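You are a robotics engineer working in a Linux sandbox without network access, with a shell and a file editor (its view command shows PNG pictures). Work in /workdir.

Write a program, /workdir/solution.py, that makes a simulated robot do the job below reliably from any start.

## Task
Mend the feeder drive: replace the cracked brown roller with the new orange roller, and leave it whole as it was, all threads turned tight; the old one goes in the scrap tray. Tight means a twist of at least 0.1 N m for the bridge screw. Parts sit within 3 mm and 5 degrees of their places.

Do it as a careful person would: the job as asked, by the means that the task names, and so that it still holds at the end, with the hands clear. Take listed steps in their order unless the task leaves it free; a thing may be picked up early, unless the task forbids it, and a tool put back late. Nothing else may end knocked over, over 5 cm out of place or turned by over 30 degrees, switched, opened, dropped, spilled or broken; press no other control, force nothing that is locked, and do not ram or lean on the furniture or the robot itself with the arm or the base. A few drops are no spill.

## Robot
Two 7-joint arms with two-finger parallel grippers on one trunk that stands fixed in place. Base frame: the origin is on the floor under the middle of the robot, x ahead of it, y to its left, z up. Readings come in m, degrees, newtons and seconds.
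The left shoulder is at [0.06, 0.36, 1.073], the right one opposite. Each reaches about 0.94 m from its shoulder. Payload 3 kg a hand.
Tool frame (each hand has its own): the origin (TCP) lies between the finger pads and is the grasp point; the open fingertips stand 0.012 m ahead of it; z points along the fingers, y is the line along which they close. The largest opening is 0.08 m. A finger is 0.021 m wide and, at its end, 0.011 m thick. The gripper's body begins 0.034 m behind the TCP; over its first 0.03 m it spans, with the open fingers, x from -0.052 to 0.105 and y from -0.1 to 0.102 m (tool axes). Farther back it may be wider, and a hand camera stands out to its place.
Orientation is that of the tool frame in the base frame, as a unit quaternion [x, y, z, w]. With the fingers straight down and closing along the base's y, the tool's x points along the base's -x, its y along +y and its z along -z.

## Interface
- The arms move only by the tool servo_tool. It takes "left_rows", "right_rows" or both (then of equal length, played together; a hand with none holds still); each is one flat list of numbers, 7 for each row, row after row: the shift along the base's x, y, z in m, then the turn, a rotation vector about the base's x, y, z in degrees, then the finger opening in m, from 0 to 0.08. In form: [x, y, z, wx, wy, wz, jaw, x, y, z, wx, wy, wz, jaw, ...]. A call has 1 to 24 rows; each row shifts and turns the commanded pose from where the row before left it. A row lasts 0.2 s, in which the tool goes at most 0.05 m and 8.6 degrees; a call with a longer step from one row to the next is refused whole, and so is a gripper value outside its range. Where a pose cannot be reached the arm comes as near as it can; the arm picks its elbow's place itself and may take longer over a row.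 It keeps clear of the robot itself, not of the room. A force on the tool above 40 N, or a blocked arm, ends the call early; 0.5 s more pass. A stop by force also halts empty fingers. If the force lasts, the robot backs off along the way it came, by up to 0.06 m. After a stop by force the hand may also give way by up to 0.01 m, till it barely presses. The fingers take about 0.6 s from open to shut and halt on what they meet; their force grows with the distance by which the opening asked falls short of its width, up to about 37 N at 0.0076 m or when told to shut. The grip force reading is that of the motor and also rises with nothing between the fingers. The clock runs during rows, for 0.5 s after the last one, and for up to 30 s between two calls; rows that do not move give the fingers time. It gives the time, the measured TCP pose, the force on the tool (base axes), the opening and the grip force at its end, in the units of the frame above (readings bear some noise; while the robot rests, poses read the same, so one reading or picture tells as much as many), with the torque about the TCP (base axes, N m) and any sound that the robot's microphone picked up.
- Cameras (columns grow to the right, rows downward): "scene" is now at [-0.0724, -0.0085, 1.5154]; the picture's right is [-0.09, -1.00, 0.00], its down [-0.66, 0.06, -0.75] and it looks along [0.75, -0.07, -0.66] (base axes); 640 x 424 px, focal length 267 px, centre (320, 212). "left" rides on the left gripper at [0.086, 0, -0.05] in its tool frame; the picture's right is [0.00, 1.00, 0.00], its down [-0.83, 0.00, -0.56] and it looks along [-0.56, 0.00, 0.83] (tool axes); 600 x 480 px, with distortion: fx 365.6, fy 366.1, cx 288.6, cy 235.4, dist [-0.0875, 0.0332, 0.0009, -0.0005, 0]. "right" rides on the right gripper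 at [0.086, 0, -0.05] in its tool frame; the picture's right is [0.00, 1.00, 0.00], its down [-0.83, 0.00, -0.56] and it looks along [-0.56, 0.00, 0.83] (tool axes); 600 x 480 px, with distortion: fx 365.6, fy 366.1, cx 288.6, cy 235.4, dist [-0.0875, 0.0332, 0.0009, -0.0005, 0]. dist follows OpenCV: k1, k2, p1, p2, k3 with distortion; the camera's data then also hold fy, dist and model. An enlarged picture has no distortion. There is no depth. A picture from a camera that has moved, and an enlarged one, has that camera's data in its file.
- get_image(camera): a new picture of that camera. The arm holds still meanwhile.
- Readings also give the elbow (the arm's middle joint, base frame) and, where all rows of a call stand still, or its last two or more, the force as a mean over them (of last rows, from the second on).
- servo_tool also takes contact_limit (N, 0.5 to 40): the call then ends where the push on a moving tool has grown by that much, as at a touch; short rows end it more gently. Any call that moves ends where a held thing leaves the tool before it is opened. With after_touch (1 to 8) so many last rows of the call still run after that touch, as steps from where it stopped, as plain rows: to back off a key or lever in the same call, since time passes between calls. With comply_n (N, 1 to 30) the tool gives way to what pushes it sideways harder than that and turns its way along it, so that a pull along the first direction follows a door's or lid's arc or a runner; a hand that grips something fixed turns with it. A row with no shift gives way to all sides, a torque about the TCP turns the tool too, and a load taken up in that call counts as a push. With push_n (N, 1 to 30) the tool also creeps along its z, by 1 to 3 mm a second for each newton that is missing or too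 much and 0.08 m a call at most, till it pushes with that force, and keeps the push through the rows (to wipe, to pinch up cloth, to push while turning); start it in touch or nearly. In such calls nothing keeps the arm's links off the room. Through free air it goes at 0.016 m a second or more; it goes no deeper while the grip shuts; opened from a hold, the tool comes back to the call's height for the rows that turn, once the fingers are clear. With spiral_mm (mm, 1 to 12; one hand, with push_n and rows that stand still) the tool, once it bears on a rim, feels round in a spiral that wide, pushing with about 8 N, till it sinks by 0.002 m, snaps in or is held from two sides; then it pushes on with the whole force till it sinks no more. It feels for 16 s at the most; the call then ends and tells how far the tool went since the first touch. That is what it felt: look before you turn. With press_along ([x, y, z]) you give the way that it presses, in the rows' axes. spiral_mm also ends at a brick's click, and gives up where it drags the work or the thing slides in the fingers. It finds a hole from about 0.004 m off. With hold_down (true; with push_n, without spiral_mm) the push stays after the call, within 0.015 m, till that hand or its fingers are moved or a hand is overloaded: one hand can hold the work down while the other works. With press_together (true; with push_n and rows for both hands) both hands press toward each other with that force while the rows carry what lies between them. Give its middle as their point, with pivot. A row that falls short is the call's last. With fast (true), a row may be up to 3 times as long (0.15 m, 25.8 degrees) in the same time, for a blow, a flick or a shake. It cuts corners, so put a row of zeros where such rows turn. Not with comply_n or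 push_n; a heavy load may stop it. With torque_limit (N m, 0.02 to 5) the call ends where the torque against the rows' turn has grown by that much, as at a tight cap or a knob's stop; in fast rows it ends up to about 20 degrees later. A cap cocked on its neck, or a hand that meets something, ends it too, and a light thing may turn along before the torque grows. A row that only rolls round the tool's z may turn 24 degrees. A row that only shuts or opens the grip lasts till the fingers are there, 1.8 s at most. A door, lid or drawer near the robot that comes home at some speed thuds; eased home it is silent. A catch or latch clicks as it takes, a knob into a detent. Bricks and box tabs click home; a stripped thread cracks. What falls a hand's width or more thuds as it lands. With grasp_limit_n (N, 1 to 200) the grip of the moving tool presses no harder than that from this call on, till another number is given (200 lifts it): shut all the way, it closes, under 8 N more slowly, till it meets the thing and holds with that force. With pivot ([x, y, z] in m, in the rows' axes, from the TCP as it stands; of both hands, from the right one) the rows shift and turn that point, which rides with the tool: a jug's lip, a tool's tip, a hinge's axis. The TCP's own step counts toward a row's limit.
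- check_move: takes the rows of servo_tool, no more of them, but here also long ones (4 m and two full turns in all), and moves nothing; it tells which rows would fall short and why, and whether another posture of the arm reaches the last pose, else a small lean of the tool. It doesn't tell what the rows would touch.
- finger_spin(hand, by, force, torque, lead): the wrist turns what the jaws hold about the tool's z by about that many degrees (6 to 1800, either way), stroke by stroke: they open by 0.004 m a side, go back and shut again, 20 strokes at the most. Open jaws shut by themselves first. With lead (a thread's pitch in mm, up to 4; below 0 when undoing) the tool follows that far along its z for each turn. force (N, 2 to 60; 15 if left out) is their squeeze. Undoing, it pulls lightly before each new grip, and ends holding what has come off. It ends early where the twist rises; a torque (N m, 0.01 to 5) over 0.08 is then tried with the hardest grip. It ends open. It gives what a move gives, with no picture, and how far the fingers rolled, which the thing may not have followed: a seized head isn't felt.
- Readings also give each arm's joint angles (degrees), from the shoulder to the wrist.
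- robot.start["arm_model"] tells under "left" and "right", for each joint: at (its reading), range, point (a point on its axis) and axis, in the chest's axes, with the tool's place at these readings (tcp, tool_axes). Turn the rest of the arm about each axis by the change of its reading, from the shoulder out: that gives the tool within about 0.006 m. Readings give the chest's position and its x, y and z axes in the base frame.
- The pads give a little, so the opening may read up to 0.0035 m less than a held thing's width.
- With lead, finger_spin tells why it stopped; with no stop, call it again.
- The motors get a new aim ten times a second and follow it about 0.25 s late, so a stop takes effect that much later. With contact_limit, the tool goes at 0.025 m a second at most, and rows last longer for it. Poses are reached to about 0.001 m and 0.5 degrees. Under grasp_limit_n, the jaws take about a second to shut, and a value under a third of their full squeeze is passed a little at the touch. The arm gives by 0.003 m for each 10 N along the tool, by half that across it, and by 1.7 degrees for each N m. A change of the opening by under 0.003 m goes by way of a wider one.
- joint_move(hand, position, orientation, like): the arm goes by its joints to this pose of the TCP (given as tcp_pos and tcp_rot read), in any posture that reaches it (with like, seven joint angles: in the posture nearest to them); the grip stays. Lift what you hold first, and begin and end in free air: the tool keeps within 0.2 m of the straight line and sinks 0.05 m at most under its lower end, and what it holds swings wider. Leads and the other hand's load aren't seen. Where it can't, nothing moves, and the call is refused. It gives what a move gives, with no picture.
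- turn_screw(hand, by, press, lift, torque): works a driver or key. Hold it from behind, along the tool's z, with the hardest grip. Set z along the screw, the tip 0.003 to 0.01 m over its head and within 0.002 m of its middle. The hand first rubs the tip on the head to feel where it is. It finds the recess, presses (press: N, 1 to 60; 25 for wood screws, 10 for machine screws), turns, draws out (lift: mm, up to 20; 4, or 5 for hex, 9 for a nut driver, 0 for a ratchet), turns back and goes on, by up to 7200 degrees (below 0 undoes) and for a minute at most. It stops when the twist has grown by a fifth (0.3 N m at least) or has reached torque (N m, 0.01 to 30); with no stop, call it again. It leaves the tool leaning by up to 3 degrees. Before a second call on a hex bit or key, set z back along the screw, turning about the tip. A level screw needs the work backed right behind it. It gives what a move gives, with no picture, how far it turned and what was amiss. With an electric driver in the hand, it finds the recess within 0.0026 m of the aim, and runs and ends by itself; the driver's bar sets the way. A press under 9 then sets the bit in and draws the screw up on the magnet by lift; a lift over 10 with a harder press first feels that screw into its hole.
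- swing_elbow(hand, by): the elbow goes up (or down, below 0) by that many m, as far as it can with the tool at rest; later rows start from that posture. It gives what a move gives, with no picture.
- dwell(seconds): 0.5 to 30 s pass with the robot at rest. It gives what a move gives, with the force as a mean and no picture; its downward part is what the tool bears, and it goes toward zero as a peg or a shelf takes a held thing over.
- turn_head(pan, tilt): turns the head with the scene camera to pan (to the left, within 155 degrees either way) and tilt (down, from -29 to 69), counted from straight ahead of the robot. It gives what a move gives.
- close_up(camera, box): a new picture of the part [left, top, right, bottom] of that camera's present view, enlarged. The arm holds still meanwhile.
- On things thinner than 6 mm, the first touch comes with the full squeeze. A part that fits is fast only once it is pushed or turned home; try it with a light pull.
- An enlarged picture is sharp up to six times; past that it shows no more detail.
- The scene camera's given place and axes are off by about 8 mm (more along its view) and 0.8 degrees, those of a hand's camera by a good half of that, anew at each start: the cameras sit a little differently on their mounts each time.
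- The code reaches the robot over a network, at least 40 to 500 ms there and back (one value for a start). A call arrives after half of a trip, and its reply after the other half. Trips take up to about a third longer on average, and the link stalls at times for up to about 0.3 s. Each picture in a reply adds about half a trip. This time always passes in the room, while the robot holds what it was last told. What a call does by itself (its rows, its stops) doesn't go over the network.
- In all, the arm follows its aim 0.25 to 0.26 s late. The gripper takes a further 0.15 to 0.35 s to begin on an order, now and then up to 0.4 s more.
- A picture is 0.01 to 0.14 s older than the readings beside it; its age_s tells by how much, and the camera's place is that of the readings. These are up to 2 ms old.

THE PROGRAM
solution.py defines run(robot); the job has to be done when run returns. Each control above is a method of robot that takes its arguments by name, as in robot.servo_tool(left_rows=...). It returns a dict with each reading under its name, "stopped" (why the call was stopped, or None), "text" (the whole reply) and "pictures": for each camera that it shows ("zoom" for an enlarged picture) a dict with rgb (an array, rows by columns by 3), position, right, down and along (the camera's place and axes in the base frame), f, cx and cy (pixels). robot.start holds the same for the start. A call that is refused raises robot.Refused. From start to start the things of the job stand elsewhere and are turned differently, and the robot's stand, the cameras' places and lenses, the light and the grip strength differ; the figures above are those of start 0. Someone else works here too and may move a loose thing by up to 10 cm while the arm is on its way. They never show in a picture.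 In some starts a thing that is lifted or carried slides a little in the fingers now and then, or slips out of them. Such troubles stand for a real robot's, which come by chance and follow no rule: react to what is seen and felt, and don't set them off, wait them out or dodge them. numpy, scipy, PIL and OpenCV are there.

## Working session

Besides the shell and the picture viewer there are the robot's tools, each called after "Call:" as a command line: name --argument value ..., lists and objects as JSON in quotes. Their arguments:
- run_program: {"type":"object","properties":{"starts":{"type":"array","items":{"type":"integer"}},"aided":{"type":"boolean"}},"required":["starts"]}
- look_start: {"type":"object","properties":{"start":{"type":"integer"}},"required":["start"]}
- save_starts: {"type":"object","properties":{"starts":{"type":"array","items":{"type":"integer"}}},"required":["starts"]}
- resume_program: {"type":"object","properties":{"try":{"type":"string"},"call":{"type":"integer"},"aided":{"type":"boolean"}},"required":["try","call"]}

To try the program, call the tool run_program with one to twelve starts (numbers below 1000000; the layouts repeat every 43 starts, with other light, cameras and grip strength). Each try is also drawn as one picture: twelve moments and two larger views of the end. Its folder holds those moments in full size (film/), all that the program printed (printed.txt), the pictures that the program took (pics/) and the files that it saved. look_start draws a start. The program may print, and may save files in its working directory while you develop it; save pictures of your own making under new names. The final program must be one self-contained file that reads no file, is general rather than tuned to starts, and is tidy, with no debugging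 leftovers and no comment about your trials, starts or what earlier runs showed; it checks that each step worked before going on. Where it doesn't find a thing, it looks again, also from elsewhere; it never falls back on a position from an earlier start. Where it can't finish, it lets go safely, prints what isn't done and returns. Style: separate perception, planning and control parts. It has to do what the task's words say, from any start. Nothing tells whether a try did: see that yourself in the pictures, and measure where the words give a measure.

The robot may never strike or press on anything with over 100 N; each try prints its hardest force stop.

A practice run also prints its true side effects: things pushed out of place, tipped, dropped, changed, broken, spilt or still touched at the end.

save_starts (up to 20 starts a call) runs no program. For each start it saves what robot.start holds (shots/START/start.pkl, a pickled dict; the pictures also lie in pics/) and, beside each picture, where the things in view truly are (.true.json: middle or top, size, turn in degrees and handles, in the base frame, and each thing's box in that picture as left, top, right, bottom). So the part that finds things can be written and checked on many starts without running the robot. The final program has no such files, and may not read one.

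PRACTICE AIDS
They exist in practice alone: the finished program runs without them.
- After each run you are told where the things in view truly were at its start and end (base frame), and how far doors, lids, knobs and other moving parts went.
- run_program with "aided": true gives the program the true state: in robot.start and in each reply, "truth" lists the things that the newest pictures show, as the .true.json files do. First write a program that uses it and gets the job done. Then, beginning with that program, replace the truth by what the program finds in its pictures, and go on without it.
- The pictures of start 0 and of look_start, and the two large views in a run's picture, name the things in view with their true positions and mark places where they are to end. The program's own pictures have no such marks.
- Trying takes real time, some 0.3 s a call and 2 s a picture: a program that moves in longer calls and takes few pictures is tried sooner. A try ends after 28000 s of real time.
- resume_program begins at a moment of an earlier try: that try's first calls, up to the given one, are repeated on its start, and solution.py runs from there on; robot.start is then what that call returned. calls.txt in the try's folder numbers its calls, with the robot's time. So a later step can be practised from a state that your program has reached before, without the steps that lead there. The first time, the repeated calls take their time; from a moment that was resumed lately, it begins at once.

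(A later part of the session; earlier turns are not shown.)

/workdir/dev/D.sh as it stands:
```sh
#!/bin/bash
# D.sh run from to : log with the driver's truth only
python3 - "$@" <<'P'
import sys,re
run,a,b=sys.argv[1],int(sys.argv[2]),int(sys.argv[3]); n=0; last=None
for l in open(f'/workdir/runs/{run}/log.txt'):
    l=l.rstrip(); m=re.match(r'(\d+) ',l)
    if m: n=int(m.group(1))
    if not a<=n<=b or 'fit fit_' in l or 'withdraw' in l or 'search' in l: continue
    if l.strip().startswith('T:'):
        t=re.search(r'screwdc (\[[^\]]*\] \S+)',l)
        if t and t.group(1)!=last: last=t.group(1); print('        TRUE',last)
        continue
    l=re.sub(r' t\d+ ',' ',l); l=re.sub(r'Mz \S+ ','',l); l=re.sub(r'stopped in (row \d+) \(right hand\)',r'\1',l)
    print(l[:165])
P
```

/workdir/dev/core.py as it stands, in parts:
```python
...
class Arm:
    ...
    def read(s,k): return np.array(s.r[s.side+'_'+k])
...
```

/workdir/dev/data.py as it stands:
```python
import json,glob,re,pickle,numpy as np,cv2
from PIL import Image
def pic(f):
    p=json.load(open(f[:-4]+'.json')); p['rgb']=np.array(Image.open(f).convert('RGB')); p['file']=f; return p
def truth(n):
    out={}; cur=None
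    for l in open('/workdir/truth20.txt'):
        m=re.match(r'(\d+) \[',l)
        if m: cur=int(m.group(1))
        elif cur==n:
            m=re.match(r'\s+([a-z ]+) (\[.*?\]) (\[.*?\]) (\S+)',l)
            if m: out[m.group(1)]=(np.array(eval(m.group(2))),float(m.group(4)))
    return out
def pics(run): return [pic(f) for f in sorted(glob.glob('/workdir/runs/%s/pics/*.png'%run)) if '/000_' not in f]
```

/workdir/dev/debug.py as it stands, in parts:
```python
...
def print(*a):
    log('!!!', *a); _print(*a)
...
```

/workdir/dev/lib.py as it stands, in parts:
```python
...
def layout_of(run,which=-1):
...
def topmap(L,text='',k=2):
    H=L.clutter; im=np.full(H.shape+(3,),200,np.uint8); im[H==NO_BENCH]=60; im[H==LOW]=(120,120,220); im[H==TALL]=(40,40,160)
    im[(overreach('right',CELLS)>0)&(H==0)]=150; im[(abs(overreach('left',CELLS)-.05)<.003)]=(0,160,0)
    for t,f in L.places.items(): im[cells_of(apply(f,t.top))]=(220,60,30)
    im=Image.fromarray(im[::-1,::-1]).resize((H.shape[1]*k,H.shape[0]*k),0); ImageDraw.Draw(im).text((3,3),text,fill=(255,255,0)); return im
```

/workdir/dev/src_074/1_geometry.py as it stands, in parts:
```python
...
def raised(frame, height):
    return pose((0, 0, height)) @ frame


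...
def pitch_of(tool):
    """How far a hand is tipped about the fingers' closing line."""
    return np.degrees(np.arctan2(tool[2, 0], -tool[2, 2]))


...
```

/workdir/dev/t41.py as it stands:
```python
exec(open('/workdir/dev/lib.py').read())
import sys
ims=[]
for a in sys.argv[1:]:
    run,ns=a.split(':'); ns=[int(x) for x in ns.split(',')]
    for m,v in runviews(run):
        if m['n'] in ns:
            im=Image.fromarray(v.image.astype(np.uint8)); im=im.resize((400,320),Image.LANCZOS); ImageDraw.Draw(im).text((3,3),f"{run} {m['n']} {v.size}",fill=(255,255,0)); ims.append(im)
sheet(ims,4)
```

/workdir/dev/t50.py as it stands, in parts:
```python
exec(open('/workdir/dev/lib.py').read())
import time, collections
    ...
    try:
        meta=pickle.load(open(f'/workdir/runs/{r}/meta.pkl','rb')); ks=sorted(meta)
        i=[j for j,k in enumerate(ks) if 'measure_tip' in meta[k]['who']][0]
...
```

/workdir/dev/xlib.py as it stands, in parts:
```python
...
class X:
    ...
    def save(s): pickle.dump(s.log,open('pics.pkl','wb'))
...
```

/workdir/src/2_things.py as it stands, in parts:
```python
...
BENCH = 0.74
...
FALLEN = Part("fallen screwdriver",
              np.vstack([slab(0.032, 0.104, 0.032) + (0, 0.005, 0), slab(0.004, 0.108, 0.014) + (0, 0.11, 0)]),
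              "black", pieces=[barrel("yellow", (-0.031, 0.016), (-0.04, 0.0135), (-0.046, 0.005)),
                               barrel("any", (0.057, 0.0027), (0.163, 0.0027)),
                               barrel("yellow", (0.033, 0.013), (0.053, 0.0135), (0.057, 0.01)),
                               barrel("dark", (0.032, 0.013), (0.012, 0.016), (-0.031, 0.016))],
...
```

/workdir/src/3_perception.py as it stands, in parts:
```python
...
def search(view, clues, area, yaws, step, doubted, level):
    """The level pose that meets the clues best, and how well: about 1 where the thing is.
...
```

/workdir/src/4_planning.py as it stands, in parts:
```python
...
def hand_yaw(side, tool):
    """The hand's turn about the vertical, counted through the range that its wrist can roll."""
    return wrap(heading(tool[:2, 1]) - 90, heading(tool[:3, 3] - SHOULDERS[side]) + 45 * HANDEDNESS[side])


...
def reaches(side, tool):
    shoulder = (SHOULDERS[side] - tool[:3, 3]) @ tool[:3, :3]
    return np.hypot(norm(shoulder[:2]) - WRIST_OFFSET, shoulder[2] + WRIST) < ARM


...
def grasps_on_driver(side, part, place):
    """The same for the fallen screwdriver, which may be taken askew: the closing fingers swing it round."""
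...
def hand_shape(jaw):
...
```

Call:
run_program --starts '[33,29,21,26,7,27]' --aided true

```text
start 33: the program ran to its end; ended at 664 s after 300 calls; force stops 0; side effects: none; picture: runs/075_start33/film.png
truly, at the start (base frame, m): feeder drive base middle [0.711, 0.01, 0.767], turned -137.0 degrees; tape sprocket middle [0.727, 0.026, 0.772], turned -137.0 degrees; new orange roller middle [0.744, -0.219, 0.749], turned -131.0 degrees; brass spacer middle [0.695, -0.005, 0.781], turned -137.0 degrees; steel bridge middle [0.711, 0.01, 0.797], turned -137.0 degrees; bridge screw middle [0.762, 0.058, 0.789], turned -137.0 degrees; bridge screw middle [0.66, -0.038, 0.789], turned -137.0 degrees; cracked brown roller middle [0.695, -0.005, 0.768], turned -137.0 degrees; scrap top [0.8, 0.25, 0.744], turned -90.0 degrees; cross screwdriver middle [0.782, -0.306, 0.846], turned -107.0 degrees; scrap tray middle [0.8, 0.25, 0.755], turned -90.0 degrees
truly, at the end (base frame, m): feeder drive base middle [0.709, 0.01, 0.767], turned -136.0 degrees; tape sprocket middle [0.725, 0.025, 0.772], turned -136.0 degrees; new orange roller middle [0.744, -0.219, 0.749], turned -131.0 degrees; brass spacer middle [0.693, -0.006, 0.781], turned -136.0 degrees; steel bridge middle [0.709, 0.01, 0.797], turned -136.0 degrees; bridge screw middle [0.76, 0.058, 0.789], turned -170.0 degrees; bridge screw middle [0.658, -0.038, 0.789], turned -170.0 degrees; cracked brown roller middle [0.693, -0.006, 0.768], turned -136.0 degrees; scrap top [0.8, 0.25, 0.744], turned -90.0 degrees; cross screwdriver middle [0.784, -0.296, 0.846], turned 23.0 degrees
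dropped screwdriver 37
Trying to tighten the screws: the screwdriver slipped (emulated)
Trying to tighten the screws: the screwdriver doesn't go into its holder
dropped screwdriver 158
Trying to tighten the screws: the screwdriver slipped (emulated)
dropped screwdriver 203
Trying to tighten the screws: the screwdriver slipped (emulated)
The feeder drive is mended.
real 689 s, calls 300

start 29: the program ran to its end; ended at 782 s after 346 calls; force stops 0; side effects: none; picture: runs/075_start29/film.png
truly, at the start (base frame, m): feeder drive base middle [0.67, -0.053, 0.767], turned -55.0 degrees; tape sprocket middle [0.657, -0.034, 0.772], turned -55.0 degrees; new orange roller middle [0.707, -0.273, 0.749], turned 69.0 degrees; brass spacer middle [0.682, -0.071, 0.781], turned -55.0 degrees; steel bridge middle [0.67, -0.053, 0.797], turned -55.0 degrees; bridge screw middle [0.629, 0.004, 0.789], turned -55.0 degrees; bridge screw middle [0.71, -0.11, 0.789], turned -55.0 degrees; cracked brown roller middle [0.682, -0.071, 0.768], turned -55.0 degrees; scrap top [0.8, 0.25, 0.744], turned -90.0 degrees; cross screwdriver middle [0.782, -0.306, 0.846], turned -107.0 degrees; scrap tray middle [0.8, 0.25, 0.755], turned -90.0 degrees
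truly, at the end (base frame, m): feeder drive base middle [0.662, -0.056, 0.767], turned -59.0 degrees; tape sprocket middle [0.651, -0.037, 0.772], turned -59.0 degrees; new orange roller middle [0.736, -0.281, 0.749], turned 81.0 degrees; steel bridge middle [0.662, -0.056, 0.797], turned -59.0 degrees; bridge screw middle [0.626, 0.004, 0.789], turned -59.0 degrees; bridge screw middle [0.698, -0.116, 0.789], turned -59.0 degrees; cracked brown roller middle [0.674, -0.075, 0.768], turned -59.0 degrees; scrap top [0.8, 0.25, 0.744], turned -90.0 degrees; cross screwdriver middle [0.773, -0.307, 0.846], turned -152.0 degrees
dropped screwdriver 26
Trying to tighten the screws: the screwdriver slipped (emulated)
Trying to tighten the screws: the screwdriver doesn't go into its holder
dropped screwdriver 143
Trying to tighten the screws: the screwdriver slipped (emulated)
Trying to tighten the screws: the fingers missed the fallen screwdriver
Trying to tighten the screws: the screwdriver doesn't go into its holder
dropped screwdriver 294
Trying to tighten the screws: the screwdriver slipped (emulated)
TIME CAP
real 829 s, calls 346

start 21: the program ran to its end; ended at 469 s after 161 calls; force stops 0; side effects: none; picture: runs/075_start21/film.png
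truly, at the start (base frame, m): feeder drive base middle [0.759, -0.086, 0.767], turned -63.0 degrees; tape sprocket middle [0.748, -0.066, 0.772], turned -63.0 degrees; new orange roller middle [0.688, -0.341, 0.749], turned 118.0 degrees; brass spacer middle [0.769, -0.106, 0.781], turned -63.0 degrees; steel bridge middle [0.759, -0.086, 0.797], turned -63.0 degrees; bridge screw middle [0.727, -0.024, 0.789], turned -63.0 degrees; bridge screw middle [0.79, -0.149, 0.789], turned -63.0 degrees; cracked brown roller middle [0.769, -0.106, 0.768], turned -63.0 degrees; scrap top [0.8, 0.25, 0.744], turned -90.0 degrees; cross screwdriver middle [0.782, -0.305, 0.846], turned -107.0 degrees; scrap tray middle [0.8, 0.25, 0.755], turned -90.0 degrees
truly, at the end (base frame, m): feeder drive base middle [0.739, -0.085, 0.767], turned -63.0 degrees; tape sprocket middle [0.728, -0.065, 0.772], turned -63.0 degrees; new orange roller middle [0.688, -0.341, 0.749], turned 118.0 degrees; brass spacer middle [0.749, -0.105, 0.781], turned -63.0 degrees; steel bridge middle [0.739, -0.085, 0.797], turned -63.0 degrees; bridge screw middle [0.707, -0.023, 0.789], turned -63.0 degrees; bridge screw middle [0.771, -0.148, 0.789], turned -63.0 degrees; cracked brown roller middle [0.749, -0.105, 0.768], turned -63.0 degrees; scrap top [0.8, 0.25, 0.744], turned -90.0 degrees
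dropped screwdriver 39
Trying to tighten the screws: the screwdriver slipped (emulated)
Trying to tighten the screws: something is in the way of the fallen screwdriver
Trying to tighten the screws: something is in the way of the fallen screwdriver
Trying to tighten the screws: something is in the way of the fallen screwdriver
Trying to tighten the screws: something is in the way of the fallen screwdriver
Trying to tighten the screws: something is in the way of the fallen screwdriver
Trying to tighten the screws: something is in the way of the fallen screwdriver
Trying to tighten the screws: something is in the way of the fallen screwdriver
Trying to tighten the screws: something is in the way of the fallen screwdriver
Trying to tighten the screws: something is in the way of the fallen screwdriver
Not done: tighten the screws; put the screwdriver back; put the drive back in its place
real 448 s, calls 161

start 26: the program ran to its end; ended at 697 s after 168 calls; force stops 0; side effects: fd driver on the floor; picture: runs/075_start26/film.png
truly, at the start (base frame, m): feeder drive base middle [0.769, 0.087, 0.767], turned -115.0 degrees; tape sprocket middle [0.778, 0.107, 0.772], turned -115.0 degrees; new orange roller middle [0.734, -0.314, 0.749], turned -60.0 degrees; brass spacer middle [0.759, 0.067, 0.781], turned -115.0 degrees; steel bridge middle [0.769, 0.087, 0.797], turned -115.0 degrees; bridge screw middle [0.798, 0.151, 0.789], turned -115.0 degrees; bridge screw middle [0.74, 0.023, 0.789], turned -115.0 degrees; cracked brown roller middle [0.759, 0.067, 0.768], turned -115.0 degrees; scrap top [0.85, 0.3, 0.744], turned -90.0 degrees; scrap tray middle [0.85, 0.3, 0.755], turned -90.0 degrees; cross screwdriver middle [0.832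, -0.256, 0.846], turned -107.0 degrees
truly, at the end (base frame, m): feeder drive base middle [0.7, -0.059, 0.767], turned -114.0 degrees; tape sprocket middle [0.709, -0.039, 0.772], turned -114.0 degrees; new orange roller middle [0.734, -0.314, 0.749], turned -60.0 degrees; brass spacer middle [0.691, -0.079, 0.781], turned -114.0 degrees; steel bridge middle [0.7, -0.059, 0.797], turned -114.0 degrees; bridge screw middle [0.729, 0.005, 0.789], turned -114.0 degrees; bridge screw middle [0.672, -0.123, 0.789], turned -114.0 degrees; cracked brown roller middle [0.691, -0.079, 0.768], turned -114.0 degrees; scrap top [0.85, 0.3, 0.744], turned -90.0 degrees
dropped screwdriver 49
Trying to tighten the screws: the screwdriver slipped (emulated)
Trying to tighten the screws: can't find the fallen screwdriver
TIME CAP
real 806 s, calls 168

start 7: the program ran to its end; ended at 781 s after 279 calls; force stops 0; side effects: none; picture: runs/075_start7/film.png
truly, at the start (base frame, m): feeder drive base middle [0.677, -0.026, 0.767], turned -68.0 degrees; tape sprocket middle [0.668, -0.005, 0.772], turned -68.0 degrees; new orange roller middle [0.685, -0.271, 0.749], turned -131.0 degrees; brass spacer middle [0.685, -0.047, 0.781], turned -68.0 degrees; steel bridge middle [0.677, -0.026, 0.797], turned -68.0 degrees; bridge screw middle [0.651, 0.039, 0.789], turned -68.0 degrees; bridge screw middle [0.703, -0.091, 0.789], turned -68.0 degrees; cracked brown roller middle [0.685, -0.047, 0.768], turned -68.0 degrees; scrap top [0.8, 0.25, 0.744], turned -90.0 degrees; cross screwdriver middle [0.782, -0.306, 0.846], turned -107.0 degrees; scrap tray middle [0.8, 0.25, 0.755], turned -90.0 degrees
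truly, at the end (base frame, m): feeder drive base middle [0.677, -0.026, 0.767], turned -68.0 degrees; tape sprocket middle [0.668, -0.005, 0.772], turned -68.0 degrees; new orange roller middle [0.684, -0.271, 0.749], turned -131.0 degrees; brass spacer middle [0.685, -0.047, 0.781], turned -68.0 degrees; steel bridge middle [0.677, -0.026, 0.797], turned -68.0 degrees; bridge screw middle [0.651, 0.039, 0.789], turned -101.0 degrees; bridge screw middle [0.703, -0.091, 0.789], turned -103.0 degrees; cracked brown roller middle [0.685, -0.047, 0.768], turned -68.0 degrees; scrap top [0.8, 0.25, 0.744], turned -90.0 degrees; cross screwdriver middle [0.722, -0.453, 0.752], turned 178.0 degrees
dropped screwdriver 26
Trying to tighten the screws: the screwdriver slipped (emulated)
dropped screwdriver 96
Trying to tighten the screws: the screwdriver slipped (emulated)
dropped screwdriver 212
Trying to put the screwdriver back: the screwdriver slipped (emulated)
TIME CAP
real 805 s, calls 279

start 27: the program ran to its end; ended at 851 s after 365 calls; force stops 0; side effects: none; picture: runs/075_start27/film.png
truly, at the start (base frame, m): feeder drive base middle [0.726, -0.083, 0.767], turned -86.0 degrees; tape sprocket middle [0.725, -0.061, 0.772], turned -86.0 degrees; new orange roller middle [0.646, -0.26, 0.749], turned 80.0 degrees; brass spacer middle [0.728, -0.106, 0.781], turned -86.0 degrees; steel bridge middle [0.726, -0.083, 0.797], turned -86.0 degrees; bridge screw middle [0.722, -0.014, 0.789], turned -86.0 degrees; bridge screw middle [0.731, -0.153, 0.789], turned -86.0 degrees; cracked brown roller middle [0.728, -0.106, 0.768], turned -86.0 degrees; scrap top [0.8, 0.2, 0.744], turned -90.0 degrees; cross screwdriver middle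 [0.782, -0.356, 0.846], turned -107.0 degrees; scrap tray middle [0.8, 0.2, 0.755], turned -90.0 degrees
truly, at the end (base frame, m): feeder drive base middle [0.722, -0.081, 0.767], turned -88.0 degrees; tape sprocket middle [0.722, -0.059, 0.772], turned -88.0 degrees; new orange roller middle [0.646, -0.26, 0.749], turned 80.0 degrees; brass spacer middle [0.723, -0.104, 0.781], turned -88.0 degrees; steel bridge middle [0.722, -0.081, 0.797], turned -88.0 degrees; bridge screw middle [0.72, -0.011, 0.789], turned -90.0 degrees; bridge screw middle [0.724, -0.151, 0.789], turned -121.0 degrees; cracked brown roller middle [0.723, -0.104, 0.768], turned -88.0 degrees; scrap top [0.8, 0.2, 0.744], turned -90.0 degrees; cross screwdriver middle [0.692, -0.43, 0.753], turned 104.0 degrees; leaflet middle [1.045, -0.04, 0.873], turned -98.0 degrees
dropped screwdriver 38
Trying to tighten the screws: the screwdriver slipped (emulated)
dropped screwdriver 130
Trying to tighten the screws: the screwdriver slipped (emulated)
Trying to tighten the screws: the fingers missed the fallen screwdriver
Trying to tighten the screws: the fingers missed the fallen screwdriver
dropped screwdriver 236
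Trying to tighten the screws: the screwdriver slipped (emulated)
Trying to tighten the screws: the fallen screwdriver doesn't lift
Trying to tighten the screws: the screwdriver doesn't go into its holder
TIME CAP
real 928 s, calls 365
```

```bash
cd /workdir; dev/D.sh 075_start21 39 161 | grep -v "holder \[\|sight_driver\|take_driver" | cut -c1-150 | head -90; python3 dev/t41.py 075_start21:$(grep "get_image.*close_in" runs/075_start21/log.txt | awk '{print $1}' | sed -n '1p;3p;6p;9p' | paste -sd,)
```

```text
39 r sight_drive.travel.grip [ 771.3 -147.4  996.8] y47/0.5 F [1.0, 0.8, -0.3] g 0.0002 j9,40,12
!!! dropped screwdriver 39
!!! Trying to tighten the screws: the screwdriver slipped (emulated)
        TRUE [823, -77, 751] -65.0/130
45 r find.leads.travel [ 741.7 -149.3  935.5] y-0/0.0 F [-1.0, 0.2, -0.4] g 0.0799 j14,37,4
46 get_image right grab.find.leads
        TRUE [823, -77, 751] -65.0/130;
      locate fallen screwdriver (array([797.5, -26.3, 756.7]), 'y-160/0 q0.43')
      locate fallen screwdriver (array([797.5, -26.3, 756.7]), 'y-160/0 q0.41')
47 r find.close_in.travel [804.6 -49.4 934.9] y156/27.0 F [-0.2, 0.7, -0.2] g 0.0457 j9,47,20
48 r find.close_in.travel [806.  -49.  907.2] y156/27.2 F [0.4, -0.2, -0.3] g 0.0457 j10,49,18
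49 get_image right grab.find.close_in
      locate fallen screwdriver (array([797.8, -25. , 756.7]), 'y-157/0 q0.55')
50 r pick_up.grab.travel [ 838.7 -127.   957.4] y159/27.2 F [0.8, -0.5, -0.4] g 0.0457 j0,46,23
51 r pick_up.grab.feel [ 839.2 -124.5  862.5] y159/27.2 F [-0.2, -0.2, -1.4] g 0.0457 j3,55,18
52 r pick_up.grab.feel [ 838.7 -125.1  786.7] y159/26.8 F [0.7, -0.4, 1.1] g 0.0457 j5,63,15 row 21: touch
!!! Trying to tighten the screws: something is in the way of the fallen screwdriver
        TRUE [823, -77, 751] -65.0/130
59 r find.close_in.travel [809.1 -49.6 907.9] y-47/13.1 F [-0.2, 0.0, 0.6] g 0.0326 j22,53,-1
60 get_image right grab.find.close_in
        TRUE [823, -77, 751] -65.0/130;
      locate fallen screwdriver (array([797.4, -25.3, 756.7]), 'y-157/0 q0.40')
61 r pick_up.grab.travel [ 839.9 -125.7  983.9] y-47/13.1 F [-0.1, 0.4, 0.1] g 0.0326 j16,51,-1
62 r pick_up.grab.feel [ 841.1 -125.9  889.4] y-47/13.1 F [0.1, 0.0, 0.2] g 0.0326 j16,56,-1
63 r pick_up.grab.feel [ 841.3 -126.9  795.5] y-47/13.1 F [-0.5, 0.4, 0.1] g 0.0326 j16,66,-0
64 r pick_up.grab.feel [ 840.7 -125.9  778. ] y-47/13.1 F [0.3, 0.0, 1.7] g 0.0326 j16,69,-0 row 7: touch
!!! Trying to tighten the screws: something is in the way of the fallen screwdriver
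        TRUE [823, -77, 751] -65.0/130
70 r find.close_in.travel [805.6 -48.8 907.1] y-43/20.2 F [0.0, 0.1, -1.0] g 0.0326 j31,50,-10
71 get_image right grab.find.close_in
        TRUE [823, -77, 751] -65.0/130;
      locate fallen screwdriver None
72 r find.close_in.travel [808.3 -47.8 910.3] y136/26.0 F [0.2, 0.6, 0.1] g 0.0457 j9,50,19
73 r find.close_in.travel [808.3 -48.6 908.1] y158/26.8 F [-0.2, 0.0, 0.1] g 0.0457 j7,50,22
74 get_image right grab.find.close_in
75 r pick_up.grab.travel [ 837.8 -115.3  983.3] y23/22.4 F [-0.2, 0.1, 0.1] g 0.0326 j16,44,4
76 r pick_up.grab.travel [ 854.1 -153.1  985.3] y-43/20.6 F [0.4, 0.2, 0.3] g 0.0326 j21,47,-8
77 r pick_up.grab.feel [ 853.9 -153.2  892.5] y-43/20.6 F [-0.7, -0.2, 0.5] g 0.0326 j21,54,-8
78 r pick_up.grab.feel [ 853.2 -151.7  798.9] y-43/20.6 F [0.4, 0.3, -0.3] g 0.0326 j21,64,-8
79 r pick_up.grab.feel [ 855.1 -153.8  768.4] y-43/20.4 F [1.2, -1.1, 0.7] g 0.0326 j21,68,-8 row 9: touch
!!! Trying to tighten the screws: something is in the way of the fallen screwdriver
        TRUE [823, -77, 751] -65.0/130
86 r find.close_in.travel [ 802.7 -112.6  942.1] y121/19.8 F [0.1, -0.5, 0.0] g 0.0456 j4,42,19
87 r find.close_in.travel [807.5 -47.5 908.6] y158/27.2 F [0.2, 0.6, 0.4] g 0.0456 j9,49,19
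88 get_image right grab.find.close_in
        TRUE [823, -77, 751] -65.0/130;
89 r pick_up.grab.travel [ 839.6 -124.2  956.6] y158/27.2 F [0.4, 0.1, 0.0] g 0.0456 j1,46,22
90 r pick_up.grab.feel [ 839.7 -124.1  861.5] y158/27.2 F [0.8, 0.5, 0.0] g 0.0456 j4,55,18
91 r pick_up.grab.feel [ 838.  -124.1  786.2] y158/27.0 F [1.7, -0.5, 0.8] g 0.0456 j6,63,14 row 20: touch
!!! Trying to tighten the screws: something is in the way of the fallen screwdriver
        TRUE [823, -77, 751] -65.0/130
98 r find.close_in.travel [807.1 -45.2 907.6] y-47/12.8 F [0.5, -0.2, -0.1] g 0.0324 j23,54,-2
99 get_image right grab.find.close_in
        TRUE [823, -77, 751] -65.0/130;
      locate fallen screwdriver (array([796.7, -25. , 756.7]), 'y-157/0 q0.41')
100 r pick_up.grab.travel [ 852.8 -152.6  985.3] y-43/20.5 F [-0.5, 1.0, 0.0] g 0.0324 j22,46,-10
101 r pick_up.grab.feel [ 850.5 -152.   891.1] y-43/20.5 F [-0.3, 1.1, 0.2] g 0.0324 j22,53,-10
102 r pick_up.grab.feel [ 852.9 -153.3  799. ] y-43/20.5 F [0.4, 0.3, -0.2] g 0.0324 j22,63,-9
103 r pick_up.grab.feel [ 853.2 -152.6  778.7] y-43/20.2 F [0.1, 1.4, 0.3] g 0.0324 j21,66,-9 row 8: touch
!!! Trying to tighten the screws: something is in the way of the fallen screwdriver
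        TRUE [823, -77, 751] -65.0/130
109 r find.close_in.travel [805.6 -48.9 906.5] y-47/12.8 F [0.7, -0.1, -0.1] g 0.0326 j24,53,-3
110 get_image right grab.find.close_in
        TRUE [823, -77, 751] -65.0/130;
      locate fallen screwdriver None
111 r find.close_in.travel [804.9 -46.7 967.6] y86/17.4 F [0.6, -0.5, -0.3] g 0.0326 j15,47,13
112 r find.close_in.travel [805.1 -46.7 907.3] y137/20.5 F [-0.5, 0.0, 0.2] g 0.0326 j13,51,16
113 get_image right grab.find.close_in
114 r pick_up.grab.travel [ 831.  -101.4  982.8] y4/13.6 F [-0.6, -0.1, -0.1] g 0.0326 j16,48,4
115 r pick_up.grab.travel [ 841.3 -125.1  982.6] y-47/13.0 F [0.2, 0.6, 0.8] g 0.0326 j17,51,-2
116 r pick_up.grab.feel [ 840.  -124.1  888.8] y-47/13.0 F [-0.1, 0.2, -0.5] g 0.0326 j17,56,-2
117 r pick_up.grab.feel [ 840.3 -125.4  794.9] y-47/13.0 F [-0.5, -0.7, 0.0] g 0.0326 j17,66,-1
118 r pick_up.grab.feel [ 841.9 -124.7  777.1] y-47/12.8 F [-0.3, -0.9, 1.0] g 0.0326 j17,69,-1 row 7: touch
!!! Trying to tighten the screws: something is in the way of the fallen screwdriver
        TRUE [823, -77, 751] -65.0/130
124 r find.close_in.travel [804.7 -71.  937.3] y125/18.7 F [0.2, 0.1, 0.1] g 0.0327 j11,47,17
125 r find.close_in.travel [807.4 -46.9 905.5] y137/20.6 F [0.5, 1.0, 0.9] g 0.0327 j13,52,17
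126 get_image right grab.find.close_in
        TRUE [823, -77, 751] -65.0/130;
127 r pick_up.grab.travel [ 850.  -152.4  986.2] y137/20.4 F [-0.8, 0.6, -0.2] g 0.0327 j3,47,19
128 r pick_up.grab.feel [ 851.3 -152.1  892. ] y137/20.4 F [0.5, 0.4, 0.1] g 0.0327 j4,54,17
129 r pick_up.grab.feel [ 851.  -152.5  797.4] y137/20.4 F [0.2, -0.4, -0.4] g 0.0327 j6,64,14
130 r pick_up.grab.feel [ 850.7 -152.3  777.1] y137/20.3 F [1.1, 0.6, 0.3] g 0.0327 j6,67,13 row 8: touch
!!! Trying to tighten the screws: something is in the way of the fallen screwdriver
        TRUE [823, -77, 751] -65.0/130
137 r find.close_in.travel [804.7 -49.9 905.8] y-25/15.4 F [0.1, 0.0, -0.2] g 0.0455 j22,51,-0
138 get_image right grab.find.close_in
        TRUE [823, -77, 751] -65.0/130;
      locate fallen screwdriver (array([798.5, -25.5, 756.7]), 'y-159/0 q0.31')
139 r pick_up.grab.travel [ 845.1 -143.4  985.2] y120/19.9 F [-0.3, 0.4, 0.3] g 0.0325 j6,46,17
```

View /workdir/m.png

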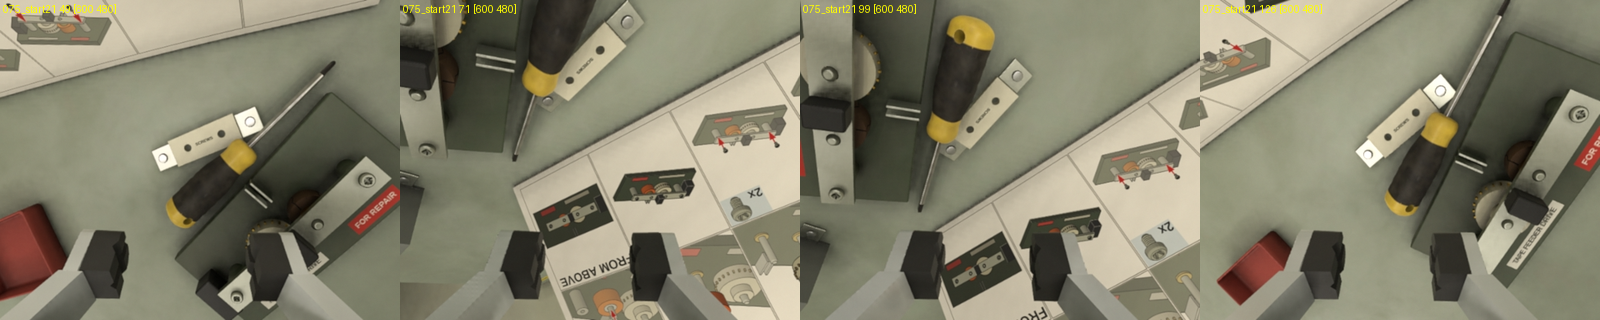

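```bash
cd /workdir; for r in 29 27 7 33; do echo == $r; dev/D.sh 075_start$r 20 400 | grep "locate\|TRUE\|grab\.\|^!!!\|lay_down.feel" | python3 -c "
import sys,re
prev=None;tr=None;lo=None
for l in sys.stdin:
    l=l.rstrip()
    if 'TRUE' in l: tr=l.strip(); continue
    if 'locate' in l: lo=l.strip()[25:]; continue
    if 'grab.grip' in l: print('   ',tr,lo); print(re.sub(r' j.*','',l))
    elif l.startswith('!!!') and 'emul' not in l or 'touch' in l: print(re.sub(r' j\S+','',l))
"; done | cut -c1-140
```

```text
== 29
!!! dropped screwdriver 26
    TRUE [831, -265, 748] -85.0/173  (array([ 824.7, -208.7,  756.7]), 'y-176/0 q0.45')
38 r pick_up.grab.grip [ 823.5 -184.5  755.5] y115/23.9 F [-0.5, 0.0, 0.9] g 0.0321
!!! Trying to tighten the screws: the screwdriver doesn't go into its holder
    TRUE [670, -407, 748] 129.0/157  (array([ 707.1, -449.9,  756.7]), 'y39/0 q0.40')
120 r pick_up.grab.grip [ 709.  -453.   758.1] y-51/24.0 F [1.2, 0.4, -0.2] g 0.0326
!!! dropped screwdriver 143
    TRUE [789, -87, 755] -85.0/22;  (array([783.7, -27.9, 756.7]), 'y-174/0 q0.47')
157 r pick_up.grab.grip [ 799.1 -167.   761. ] y116/7.9 F [1.3, -0.7, 5.5] g 0.0001
!!! Trying to tighten the screws: the fingers missed the fallen screwdriver
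    TRUE [785, -86, 755] -82.0/0;  (array([777.1, -27.3, 756.7]), 'y-172/0 q0.69')
171 r pick_up.grab.grip [ 798.8 -166.   759.9] y-63/8.0 F [5.7, 2.3, 0.0] g 0.0056
175 r retrieve_driver.lay_down.feel [ 775.  -479.6  755.8] y-32/8.0 F [0.4, 0.8, 0.4] g 0.0053 row 8: touch
    TRUE [703, -439, 755] -33.0/22  (array([777.1, -27.3, 756.7]), 'y-172/0 q0.69')
182 r pick_up.grab.grip [ 652.1 -409.7  757.4] y-31/23.8 F [0.0, 0.4, 0.4] g 0.0324
!!! Trying to tighten the screws: the screwdriver doesn't go into its holder
    TRUE [677, -434, 755] 135.0/0  (array([777.1, -27.3, 756.7]), 'y-172/0 q0.69')
263 r pick_up.grab.grip [ 719.8 -477.   757.6] y-46/23.9 F [-0.3, 0.1, 0.3] g 0.0329
!!! dropped screwdriver 294
324 r pick_up.grab.feel [ 695.6 -232.   755.6] y95/31.9 F [-0.2, -0.9, 0.0] g 0.05 row 9: touch
    TRUE [689, -220, 759] 97.0/79  (array([ 698.4, -276.2,  757.4]), 'y6/35 q0.43')
325 r pick_up.grab.grip [ 695.7 -232.   755.7] y95/31.9 F [-0.7, 0.4, 0.4] g 0.0233
328 r retrieve_driver.lay_down.feel [ 701.5 -443.3  755.8] y95/31.8 F [0.2, 0.3, -0.2] g 0.0233 row 8: touch
    TRUE [696, -431, 753] 99.0/79  (array([ 698.4, -276.2,  757.4]), 'y6/35 q0.43')
335 r pick_up.grab.grip [ 702.8 -485.3  756. ] y95/23.9 F [-1.0, 0.1, 0.4] g 0.0294
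!!! TIME CAP
== 27
!!! dropped screwdriver 38
    TRUE [825, -118, 761] -137.0/92;  (array([866.2, -80.5, 756.7]), 'y135/0 q0.43')
58 r pick_up.grab.grip [ 810.2 -140.5  757.4] y186/15.9 F [9.2, -5.0, 2.3] g 0.0085
63 r retrieve_driver.lay_down.feel [ 701.6 -505.4  754.7] y185/15.6 F [0.1, -0.5, 1.0] g 0.0053 row 8: touch
    TRUE [728, -508, 755] -179.0/22  (array([ 784.4, -506.6,  756.7]), 'y92/0 q0.48')
73 r pick_up.grab.grip [ 765.7 -508.9  757.8] y2/15.9 F [-0.1, 0.5, 0.4] g 0.0317
!!! dropped screwdriver 130
    TRUE [818, -242, 748] -170.0/173  (array([ 872.8, -233.1,  756.7]), 'y100/0 q0.59')
144 r pick_up.grab.grip [ 731.2 -253.5  762.3] y-25/27.2 F [0.6, 0.1, -0.3] g 0.0
!!! Trying to tighten the screws: the fingers missed the fallen screwdriver
158 r pick_up.grab.feel [ 733.6 -248.6  760.3] y149/20.4 F [0.4, -0.2, 0.9] g 0.0459 row 7: touch
    TRUE [818, -241, 747] -175.0/172  (array([ 873.2, -235.9,  756.7]), 'y96/0 q0.53')
159 r pick_up.grab.grip [ 734.1 -248.6  760.3] y149/20.3 F [-0.4, 0.2, 1.0] g 0.0
!!! Trying to tighten the screws: the fingers missed the fallen screwdriver
    TRUE [818, -239, 748] -179.0/172  (array([ 873.2, -235.9,  756.7]), 'y96/0 q0.53')
172 r pick_up.grab.grip [ 852.7 -238.9  762.5] y17/20.4 F [-0.3, 0.7, 0.4] g 0.0328
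177 r retrieve_driver.lay_down.feel [ 729.5 -505.3  763.8] y17/16.4 F [-0.9, -0.7, 0.2] g 0.0327 row 8: touch
    TRUE [695, -504, 748] -177.0/173  (array([ 752.2, -502.1,  756.7]), 'y93/0 q0.50')
186 r pick_up.grab.grip [ 733.6 -500.8  757.9] y3/16.1 F [-0.7, 0.2, 0.2] g 0.0318
!!! dropped screwdriver 236
    TRUE [678, -169, 765] 169.0/173;  (array([ 733.9, -180.3,  772.7]), 'y79/0 q0.50')
248 r pick_up.grab.grip [ 756.2 -184.1  772.7] y-11/15.8 F [0.4, 0.1, -0.7] g 0.0325
    TRUE [719, -430, 753] -64.0/79  (array([ 694.8, -381.9,  756.7]), 'y-158/0 q0.23')
269 r pick_up.grab.grip [ 736.6 -480.4  760.8] y-68/8.0 F [0.5, -0.4, 2.4] g 0.0043
270 r pick_up.grab.feel [ 735.9 -482.1  764.2] y-68/8.0 F [-0.4, 0.1, 2.5] g 0.0001 row 3: touch
!!! Trying to tighten the screws: the fallen screwdriver doesn't lift
    TRUE [719, -430, 753] -65.0/79  (array([ 694.5, -378.3,  756.7]), 'y-159/0 q0.37')
280 r pick_up.grab.grip [ 731.4 -479.4  757.1] y111/8.2 F [0.7, 0.0, 0.6] g 0.0048
283 r retrieve_driver.lay_down.feel [ 727.5 -524.   756. ] y141/8.2 F [0.0, 0.6, 0.1] g 0.0048 row 8: touch
    TRUE [691, -488, 753] -36.0/79  (array([ 694.5, -378.3,  756.7]), 'y-159/0 q0.37')
291 r pick_up.grab.grip [ 645.9 -454.1  753.8] y-39/24.2 F [-0.9, 0.8, 2.6] g 0.0293
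!!! Trying to tighten the screws: the screwdriver doesn't go into its holder
!!! TIME CAP
== 7
!!! dropped screwdriver 26
    TRUE [824, -154, 753] 170.0/79;  (array([ 879.8, -163.7,  756.7]), 'y76/0 q0.33')
47 r pick_up.grab.grip [ 801.1 -144.   757.8] y167/7.7 F [0.0, -0.1, 0.3] g 0.0048
51 r retrieve_driver.lay_down.feel [ 686.6 -450.   757.2] y166/7.6 F [0.9, -0.4, -0.4] g 0.0048 row 8: touch
    TRUE [709, -460, 753] 170.0/79  (array([ 766.5, -470.8,  756.7]), 'y76/0 q0.33')
59 r pick_up.grab.grip [ 767.5 -471.   756.8] y-14/15.9 F [-0.4, 0.0, 0.5] g 0.0296
!!! dropped screwdriver 96
    TRUE [801, -246, 755] -166.0/0  (array([ 854.5, -231.7,  756.7]), 'y102/0 q0.32')
109 r pick_up.grab.grip [ 873.4 -227.5  758.3] y194/15.9 F [0.4, -0.6, 0.0] g 0.0326
113 r retrieve_driver.lay_down.feel [ 752.5 -467.3  758.3] y194/16.0 F [-0.1, -0.1, -1.0] g 0.0326 row 8: touch
    TRUE [678, -485, 755] -166.0/0  (array([ 854.5, -231.7,  756.7]), 'y102/0 q0.32')
121 r pick_up.grab.grip [ 737.6 -472.6  756.5] y13/24.2 F [0.3, -0.2, 0.6] g 0.0327
!!! dropped screwdriver 212
    TRUE [812, -78, 761] -164.0/100;  (array([865.7, -63.2, 757.1]), 'y111/3 q0.31')
245 r pick_up.grab.grip [789.5 -92.8 754.5] y180/16.1 F [-1.1, 0.6, 0.2] g 0.0047
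250 r retrieve_driver.lay_down.feel [ 704.2 -456.   754.3] y181/13.1 F [0.4, 0.4, 0.2] g 0.0047 row 8: touch
    TRUE [729, -448, 752] 178.0/101  (array([ 787.4, -449.9,  756.7]), 'y91/0 q0.24')
264 r pick_up.grab.grip [ 708.1 -452.2  757.5] y1/7.8 F [0.1, -0.4, 0.6] g 0.0046
267 r retrieve_driver.lay_down.feel [ 699.9 -456.8  756.9] y1/7.8 F [0.1, 0.2, -0.6] g 0.0046 row 8: touch
!!! TIME CAP
== 33
!!! dropped screwdriver 37
    TRUE [873, -381, 753] 172.0/79  (array([ 927.6, -387.4,  756.7]), 'y78/0 q0.24')
50 r pick_up.grab.grip [ 886.3 -378.5  757.6] y169/16.2 F [0.5, -0.1, 0.2] g 0.0235
53 r retrieve_driver.lay_down.feel [ 737.3 -476.9  758. ] y169/16.0 F [-1.1, -0.2, 0.8] g 0.0235 row 8: touch
    TRUE [726, -478, 753] 172.0/79  (array([ 782.6, -484.5,  756.7]), 'y78/0 q0.31')
61 r pick_up.grab.grip [ 765.1 -481.8  757.4] y-11/15.8 F [-1.0, -0.2, 0.1] g 0.0285
!!! Trying to tighten the screws: the screwdriver doesn't go into its holder
    TRUE [724, -446, 753] 138.0/79  (array([ 766.2, -483.9,  756.7]), 'y44/0 q0.27')
140 r pick_up.grab.grip [ 766.3 -484.1  756.5] y-46/16.0 F [0.5, -0.1, 0.2] g 0.0294
!!! dropped screwdriver 158
    TRUE [845, -424, 753] 140.0/79  (array([ 887.1, -457.5,  756.7]), 'y47/0 q0.25')
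170 r pick_up.grab.grip [ 828.6 -404.2  757.9] y137/0.1 F [0.0, 0.4, -0.3] g 0.0046
173 r retrieve_driver.lay_down.feel [ 811.4 -454.   756.9] y77/0.1 F [0.4, -0.3, -1.4] g 0.0046 row 8: touch
    TRUE [802, -478, 753] 81.0/79  (array([ 887.1, -457.5,  756.7]), 'y47/0 q0.25')
180 r pick_up.grab.grip [ 794.8 -531.9  755.8] y77/23.9 F [0.1, 0.5, -0.1] g 0.0294
!!! dropped screwdriver 203
214 r pick_up.grab.feel [ 529.5 -170.2  755.8] y-29/24.2 F [0.5, -1.2, 1.4] g 0.0492 row 9: touch
    TRUE [594, -211, 752] -33.0/101  None
215 r pick_up.grab.grip [ 529.4 -170.1  755.8] y-29/24.2 F [0.7, 1.8, 0.1] g 0.0292
!!! The feeder drive is mended.
```

```bash
cd /workdir; for r in 33 29 7 27; do echo == $r; grep "holster_driver.feel\|grab.grip\|^!!!" runs/075_start$r/log.txt | python3 -c "
import sys,re
import numpy as np
rows=[]
def flush():
    global rows
    if rows:
        d=rows[::2]; p0=d[0][0]; print('  ',d[0][1],d[0][2],p0, ' '.join('(%.0f,%.0f,%.0f)'%tuple(p-p0) for p,_,_ in d[1:]))
    rows=[]
for l in sys.stdin:
    if l.startswith('!!!') or 'grab.grip' in l: flush(); continue
    if 'retrieve' not in l: flush(); continue
    p=np.array([float(x) for x in re.search(r'\[([^\]]*)\]',l).group(1).split()])
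    rows.append((p,re.search(r' y\S+',l).group(0),re.search(r' g \S+',l).group(0)))
flush()
"; done; grep -h "holder \[" runs/075_start{33,29,7,27}/log.txt | cut -c1-100 | awk 'NR%3==0'
```

```text
== 33
    y-45/69.7  g 0.0279 [ 780.4 -302.2  944. ] (-2,-0,-1) (-2,2,-1) (-5,-4,5) (2,0,-1) (1,-5,6) (-2,4,6) (-7,0,5) (2,1,-1) (-3,-6,4) (-6,3,4) (1,4,5) (-8,-5,6) (2,-5,-2) (-6,5,5) (-9,2,5) (4,-3,0) (-2,-8,5) (-4,-0,5) (0,3,5)
    y-45/70.2  g 0.0294 [ 778.8 -301.5  922.8] 
    y135/62.4  g 0.0293 [ 780.3 -301.8  925.5] 
    y135/63.0  g 0.0292 [ 780.6 -301.6  981.7] (-1,1,-35)
== 29
    y-46/63.2  g 0.0319 [ 778.2 -303.7  992.3] (-0,-1,-1) (-3,3,-2) (-2,-2,-0) (4,4,-0) (4,-2,-1) (-2,5,-0) (-3,2,-0) (5,2,-0) (-1,-6,-1) (-3,3,-1) (4,6,-1) (-4,-1,-1) (6,-2,-1) (-2,7,-0) (-4,3,-1) (7,1,-1) (1,-4,0) (-1,2,-1) (7,7,0)
    y-45/61.8  g 0.0326 [ 778.5 -302.3  928.8] 
    y134/62.4  g 0.0317 [ 778.1 -303.7  972. ] (3,3,1) (5,0,-8) (2,5,-0) (-2,-1,1) (-1,6,-0) (1,-2,-0) (6,1,-6) (-4,2,0) (2,7,1) (5,-1,-5) (-1,-3,-0) (4,5,0) (-3,6,1) (2,-6,1) (7,0,-6) (-7,2,-0) (0,9,-3) (0,1,-2) (-5,-2,-3)
    y-45/62.0  g 0.0311 [ 779.4 -299.8  967. ] (0,-2,0) (-1,0,-39)
    y134/62.5  g 0.0294 [ 776.2 -302.2  926.1] 
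== 7
    y-45/70.6  g 0.0296 [ 779.2 -302.7  924.3] 
    y-45/62.1  g 0.0326 [ 778.8 -303.1  967. ] (1,-0,6) (-0,2,0) (-1,-1,-0) (3,3,7) (4,-2,6) (-0,6,6) (-3,1,1) (6,1,6) (1,-7,5) (-3,4,6) (2,5,7) (-2,-3,7) (5,-4,7) (-1,9,5) (-6,3,5) (5,-1,5) (2,-6,6) (1,1,-41)
== 27
    y-50/70.0  g 0.0319 [ 778.6 -352.8  945.2] (1,-1,6) (-2,1,0) (-2,-3,6) (2,3,-0) (3,-2,-0) (0,5,6) (-4,-1,6) (4,1,-11) (-1,-5,6) (-1,4,6) (4,6,7) (-3,-2,6) (5,-5,-41)
    y-49/69.6  g 0.0317 [ 779.1 -352.1  950.7] (0,-2,1) (-1,2,-45)
    y-49/70.7  g 0.0325 [ 778.6 -351.8  945.9] 
    y130/62.8  g 0.0293 [ 778.8 -352.5  968.3] (-0,1,-0) (-0,-1,1) (3,3,-1) (-3,-2,-0) (-3,2,0) (-2,-3,-1) (5,-0,0) (-4,-1,-1) (4,4,-0) (4,-3,-0) (-3,-4,-0) (3,2,0) (-5,4,-1) (1,-7,-1) (7,-3,-0) (-6,0,-1) (1,5,-0) (0,0,-1) (-4,-5,-2)
      holder [ 777.5 -294.1] [[776.9, -300.6]] [1.46]
      holder [ 782.7 -301.1] [[778.1, -302.4]] [1.44]
      holder [ 778.2 -302.9] [[771.8, -331.1], [779.1, -302.0]] [0.2  1.54]
      holder [ 782.3 -301.7] [[778.1, -301.8]] [1.59]
      holder [ 780.7 -352.3] [[778.5, -352.0]] [1.4]
      holder [ 778.2 -351.4] [[778.3, -352.3]] [1.42]
      holder [ 777.7 -352.2] [[771.8, -381.3], [778.6, -352.4]] [0.23 1.45]
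```

```bash
cd /workdir; cat > dev/t54.py <<'E'
exec(open('/workdir/dev/lib.py').read())
r='075_start21'; meta=pickle.load(open(f'/workdir/runs/{r}/meta.pkl','rb')); ks=sorted(meta)
L=layout_of(r,ks.index(60)); place=L.places[FALLEN]
topmap(L,k=5).save('/workdir/m.png')
for side in ('right','left'):
  for tools,jaw in grasps_on_driver(side,FALLEN,place):
    for rise in (0,.008,.014):
        ts=[raised(t,rise) for t in tools]; ts=[t for t in ts if reaches(side,t)]
        if not ts: continue
        room=L.room(hand_shape(jaw),ts,[FALLEN],BENCH,.002); t=ts[room.argmax()]; h=inv(t)@place
        print(side,jaw,rise,len(ts),room.max().round(4),t[:3,3],round(hand_yaw(side,t)),round(pitch_of(t)),h[1,2].round(2),(inv(place)@t)[1,3].round(3))
E
python3 dev/t54.py
```

```text
right 0.05 0 66 -0.042 [ 0.7967 -0.0226  0.7622] -61 -25 0.21 -0.003
right 0.05 0.008 68 -0.042 [ 0.7964 -0.0218  0.7703] -60 -33 0.19 -0.003
right 0.05 0.014 70 -0.024 [ 0.7905 -0.0083  0.7758] -70 16 0.22 -0.018
right 0.06 0 68 -0.037 [ 0.7898 -0.0066  0.7607] 93 0 -0.22 -0.02
right 0.06 0.008 72 -0.035 [ 0.79   -0.0101  0.7647] 93 -32 -0.0 -0.017
right 0.06 0.014 75 -0.023 [ 0.7979 -0.0276  0.7773] 88 -25 -0.21 0.002
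right 0.026 0 36 -0.0349 [ 0.8524 -0.151   0.7598] -61 -25 0.21 0.137
right 0.026 0.008 36 -0.0349 [ 0.8524 -0.151   0.7678] -61 -25 0.21 0.137
right 0.026 0.014 36 -0.0349 [ 0.8524 -0.151   0.7738] -61 -25 0.21 0.137
right 0.033 0 48 -0.017 [ 0.8511 -0.1509  0.7607] 140 33 -0.19 0.137
right 0.033 0.008 50 -0.017 [ 0.8511 -0.1509  0.7687] 140 33 -0.19 0.137
right 0.033 0.014 51 -0.0151 [ 0.8511 -0.1509  0.7747] -40 -33 0.19 0.137
right 0.046 0 58 -0.012 [ 0.8385 -0.1244  0.7619] 160 33 -0.19 0.107
right 0.046 0.008 61 -0.012 [ 0.8385 -0.1244  0.7699] 160 33 -0.19 0.107
right 0.046 0.014 67 -0.0046 [ 0.8265 -0.0968  0.7759] 146 33 0.19 0.077
left 0.05 0 16 -0.0196 [ 0.7885 -0.0035  0.7623] -74 -33 -0.19 -0.023
left 0.05 0.008 17 0.003 [ 0.7885 -0.0035  0.7703] -74 -33 -0.19 -0.023
left 0.05 0.014 17 0.003 [ 0.7885 -0.0035  0.7763] -74 -33 -0.19 -0.023
left 0.06 0 31 -0.0025 [ 0.788  -0.0047  0.7633] -52 -25 -0.21 -0.022
left 0.06 0.008 33 0.003 [ 0.788  -0.0047  0.7713] -52 -25 -0.21 -0.022
left 0.06 0.014 35 0.003 [ 0.7875 -0.0041  0.7772] -54 -33 -0.19 -0.023
```

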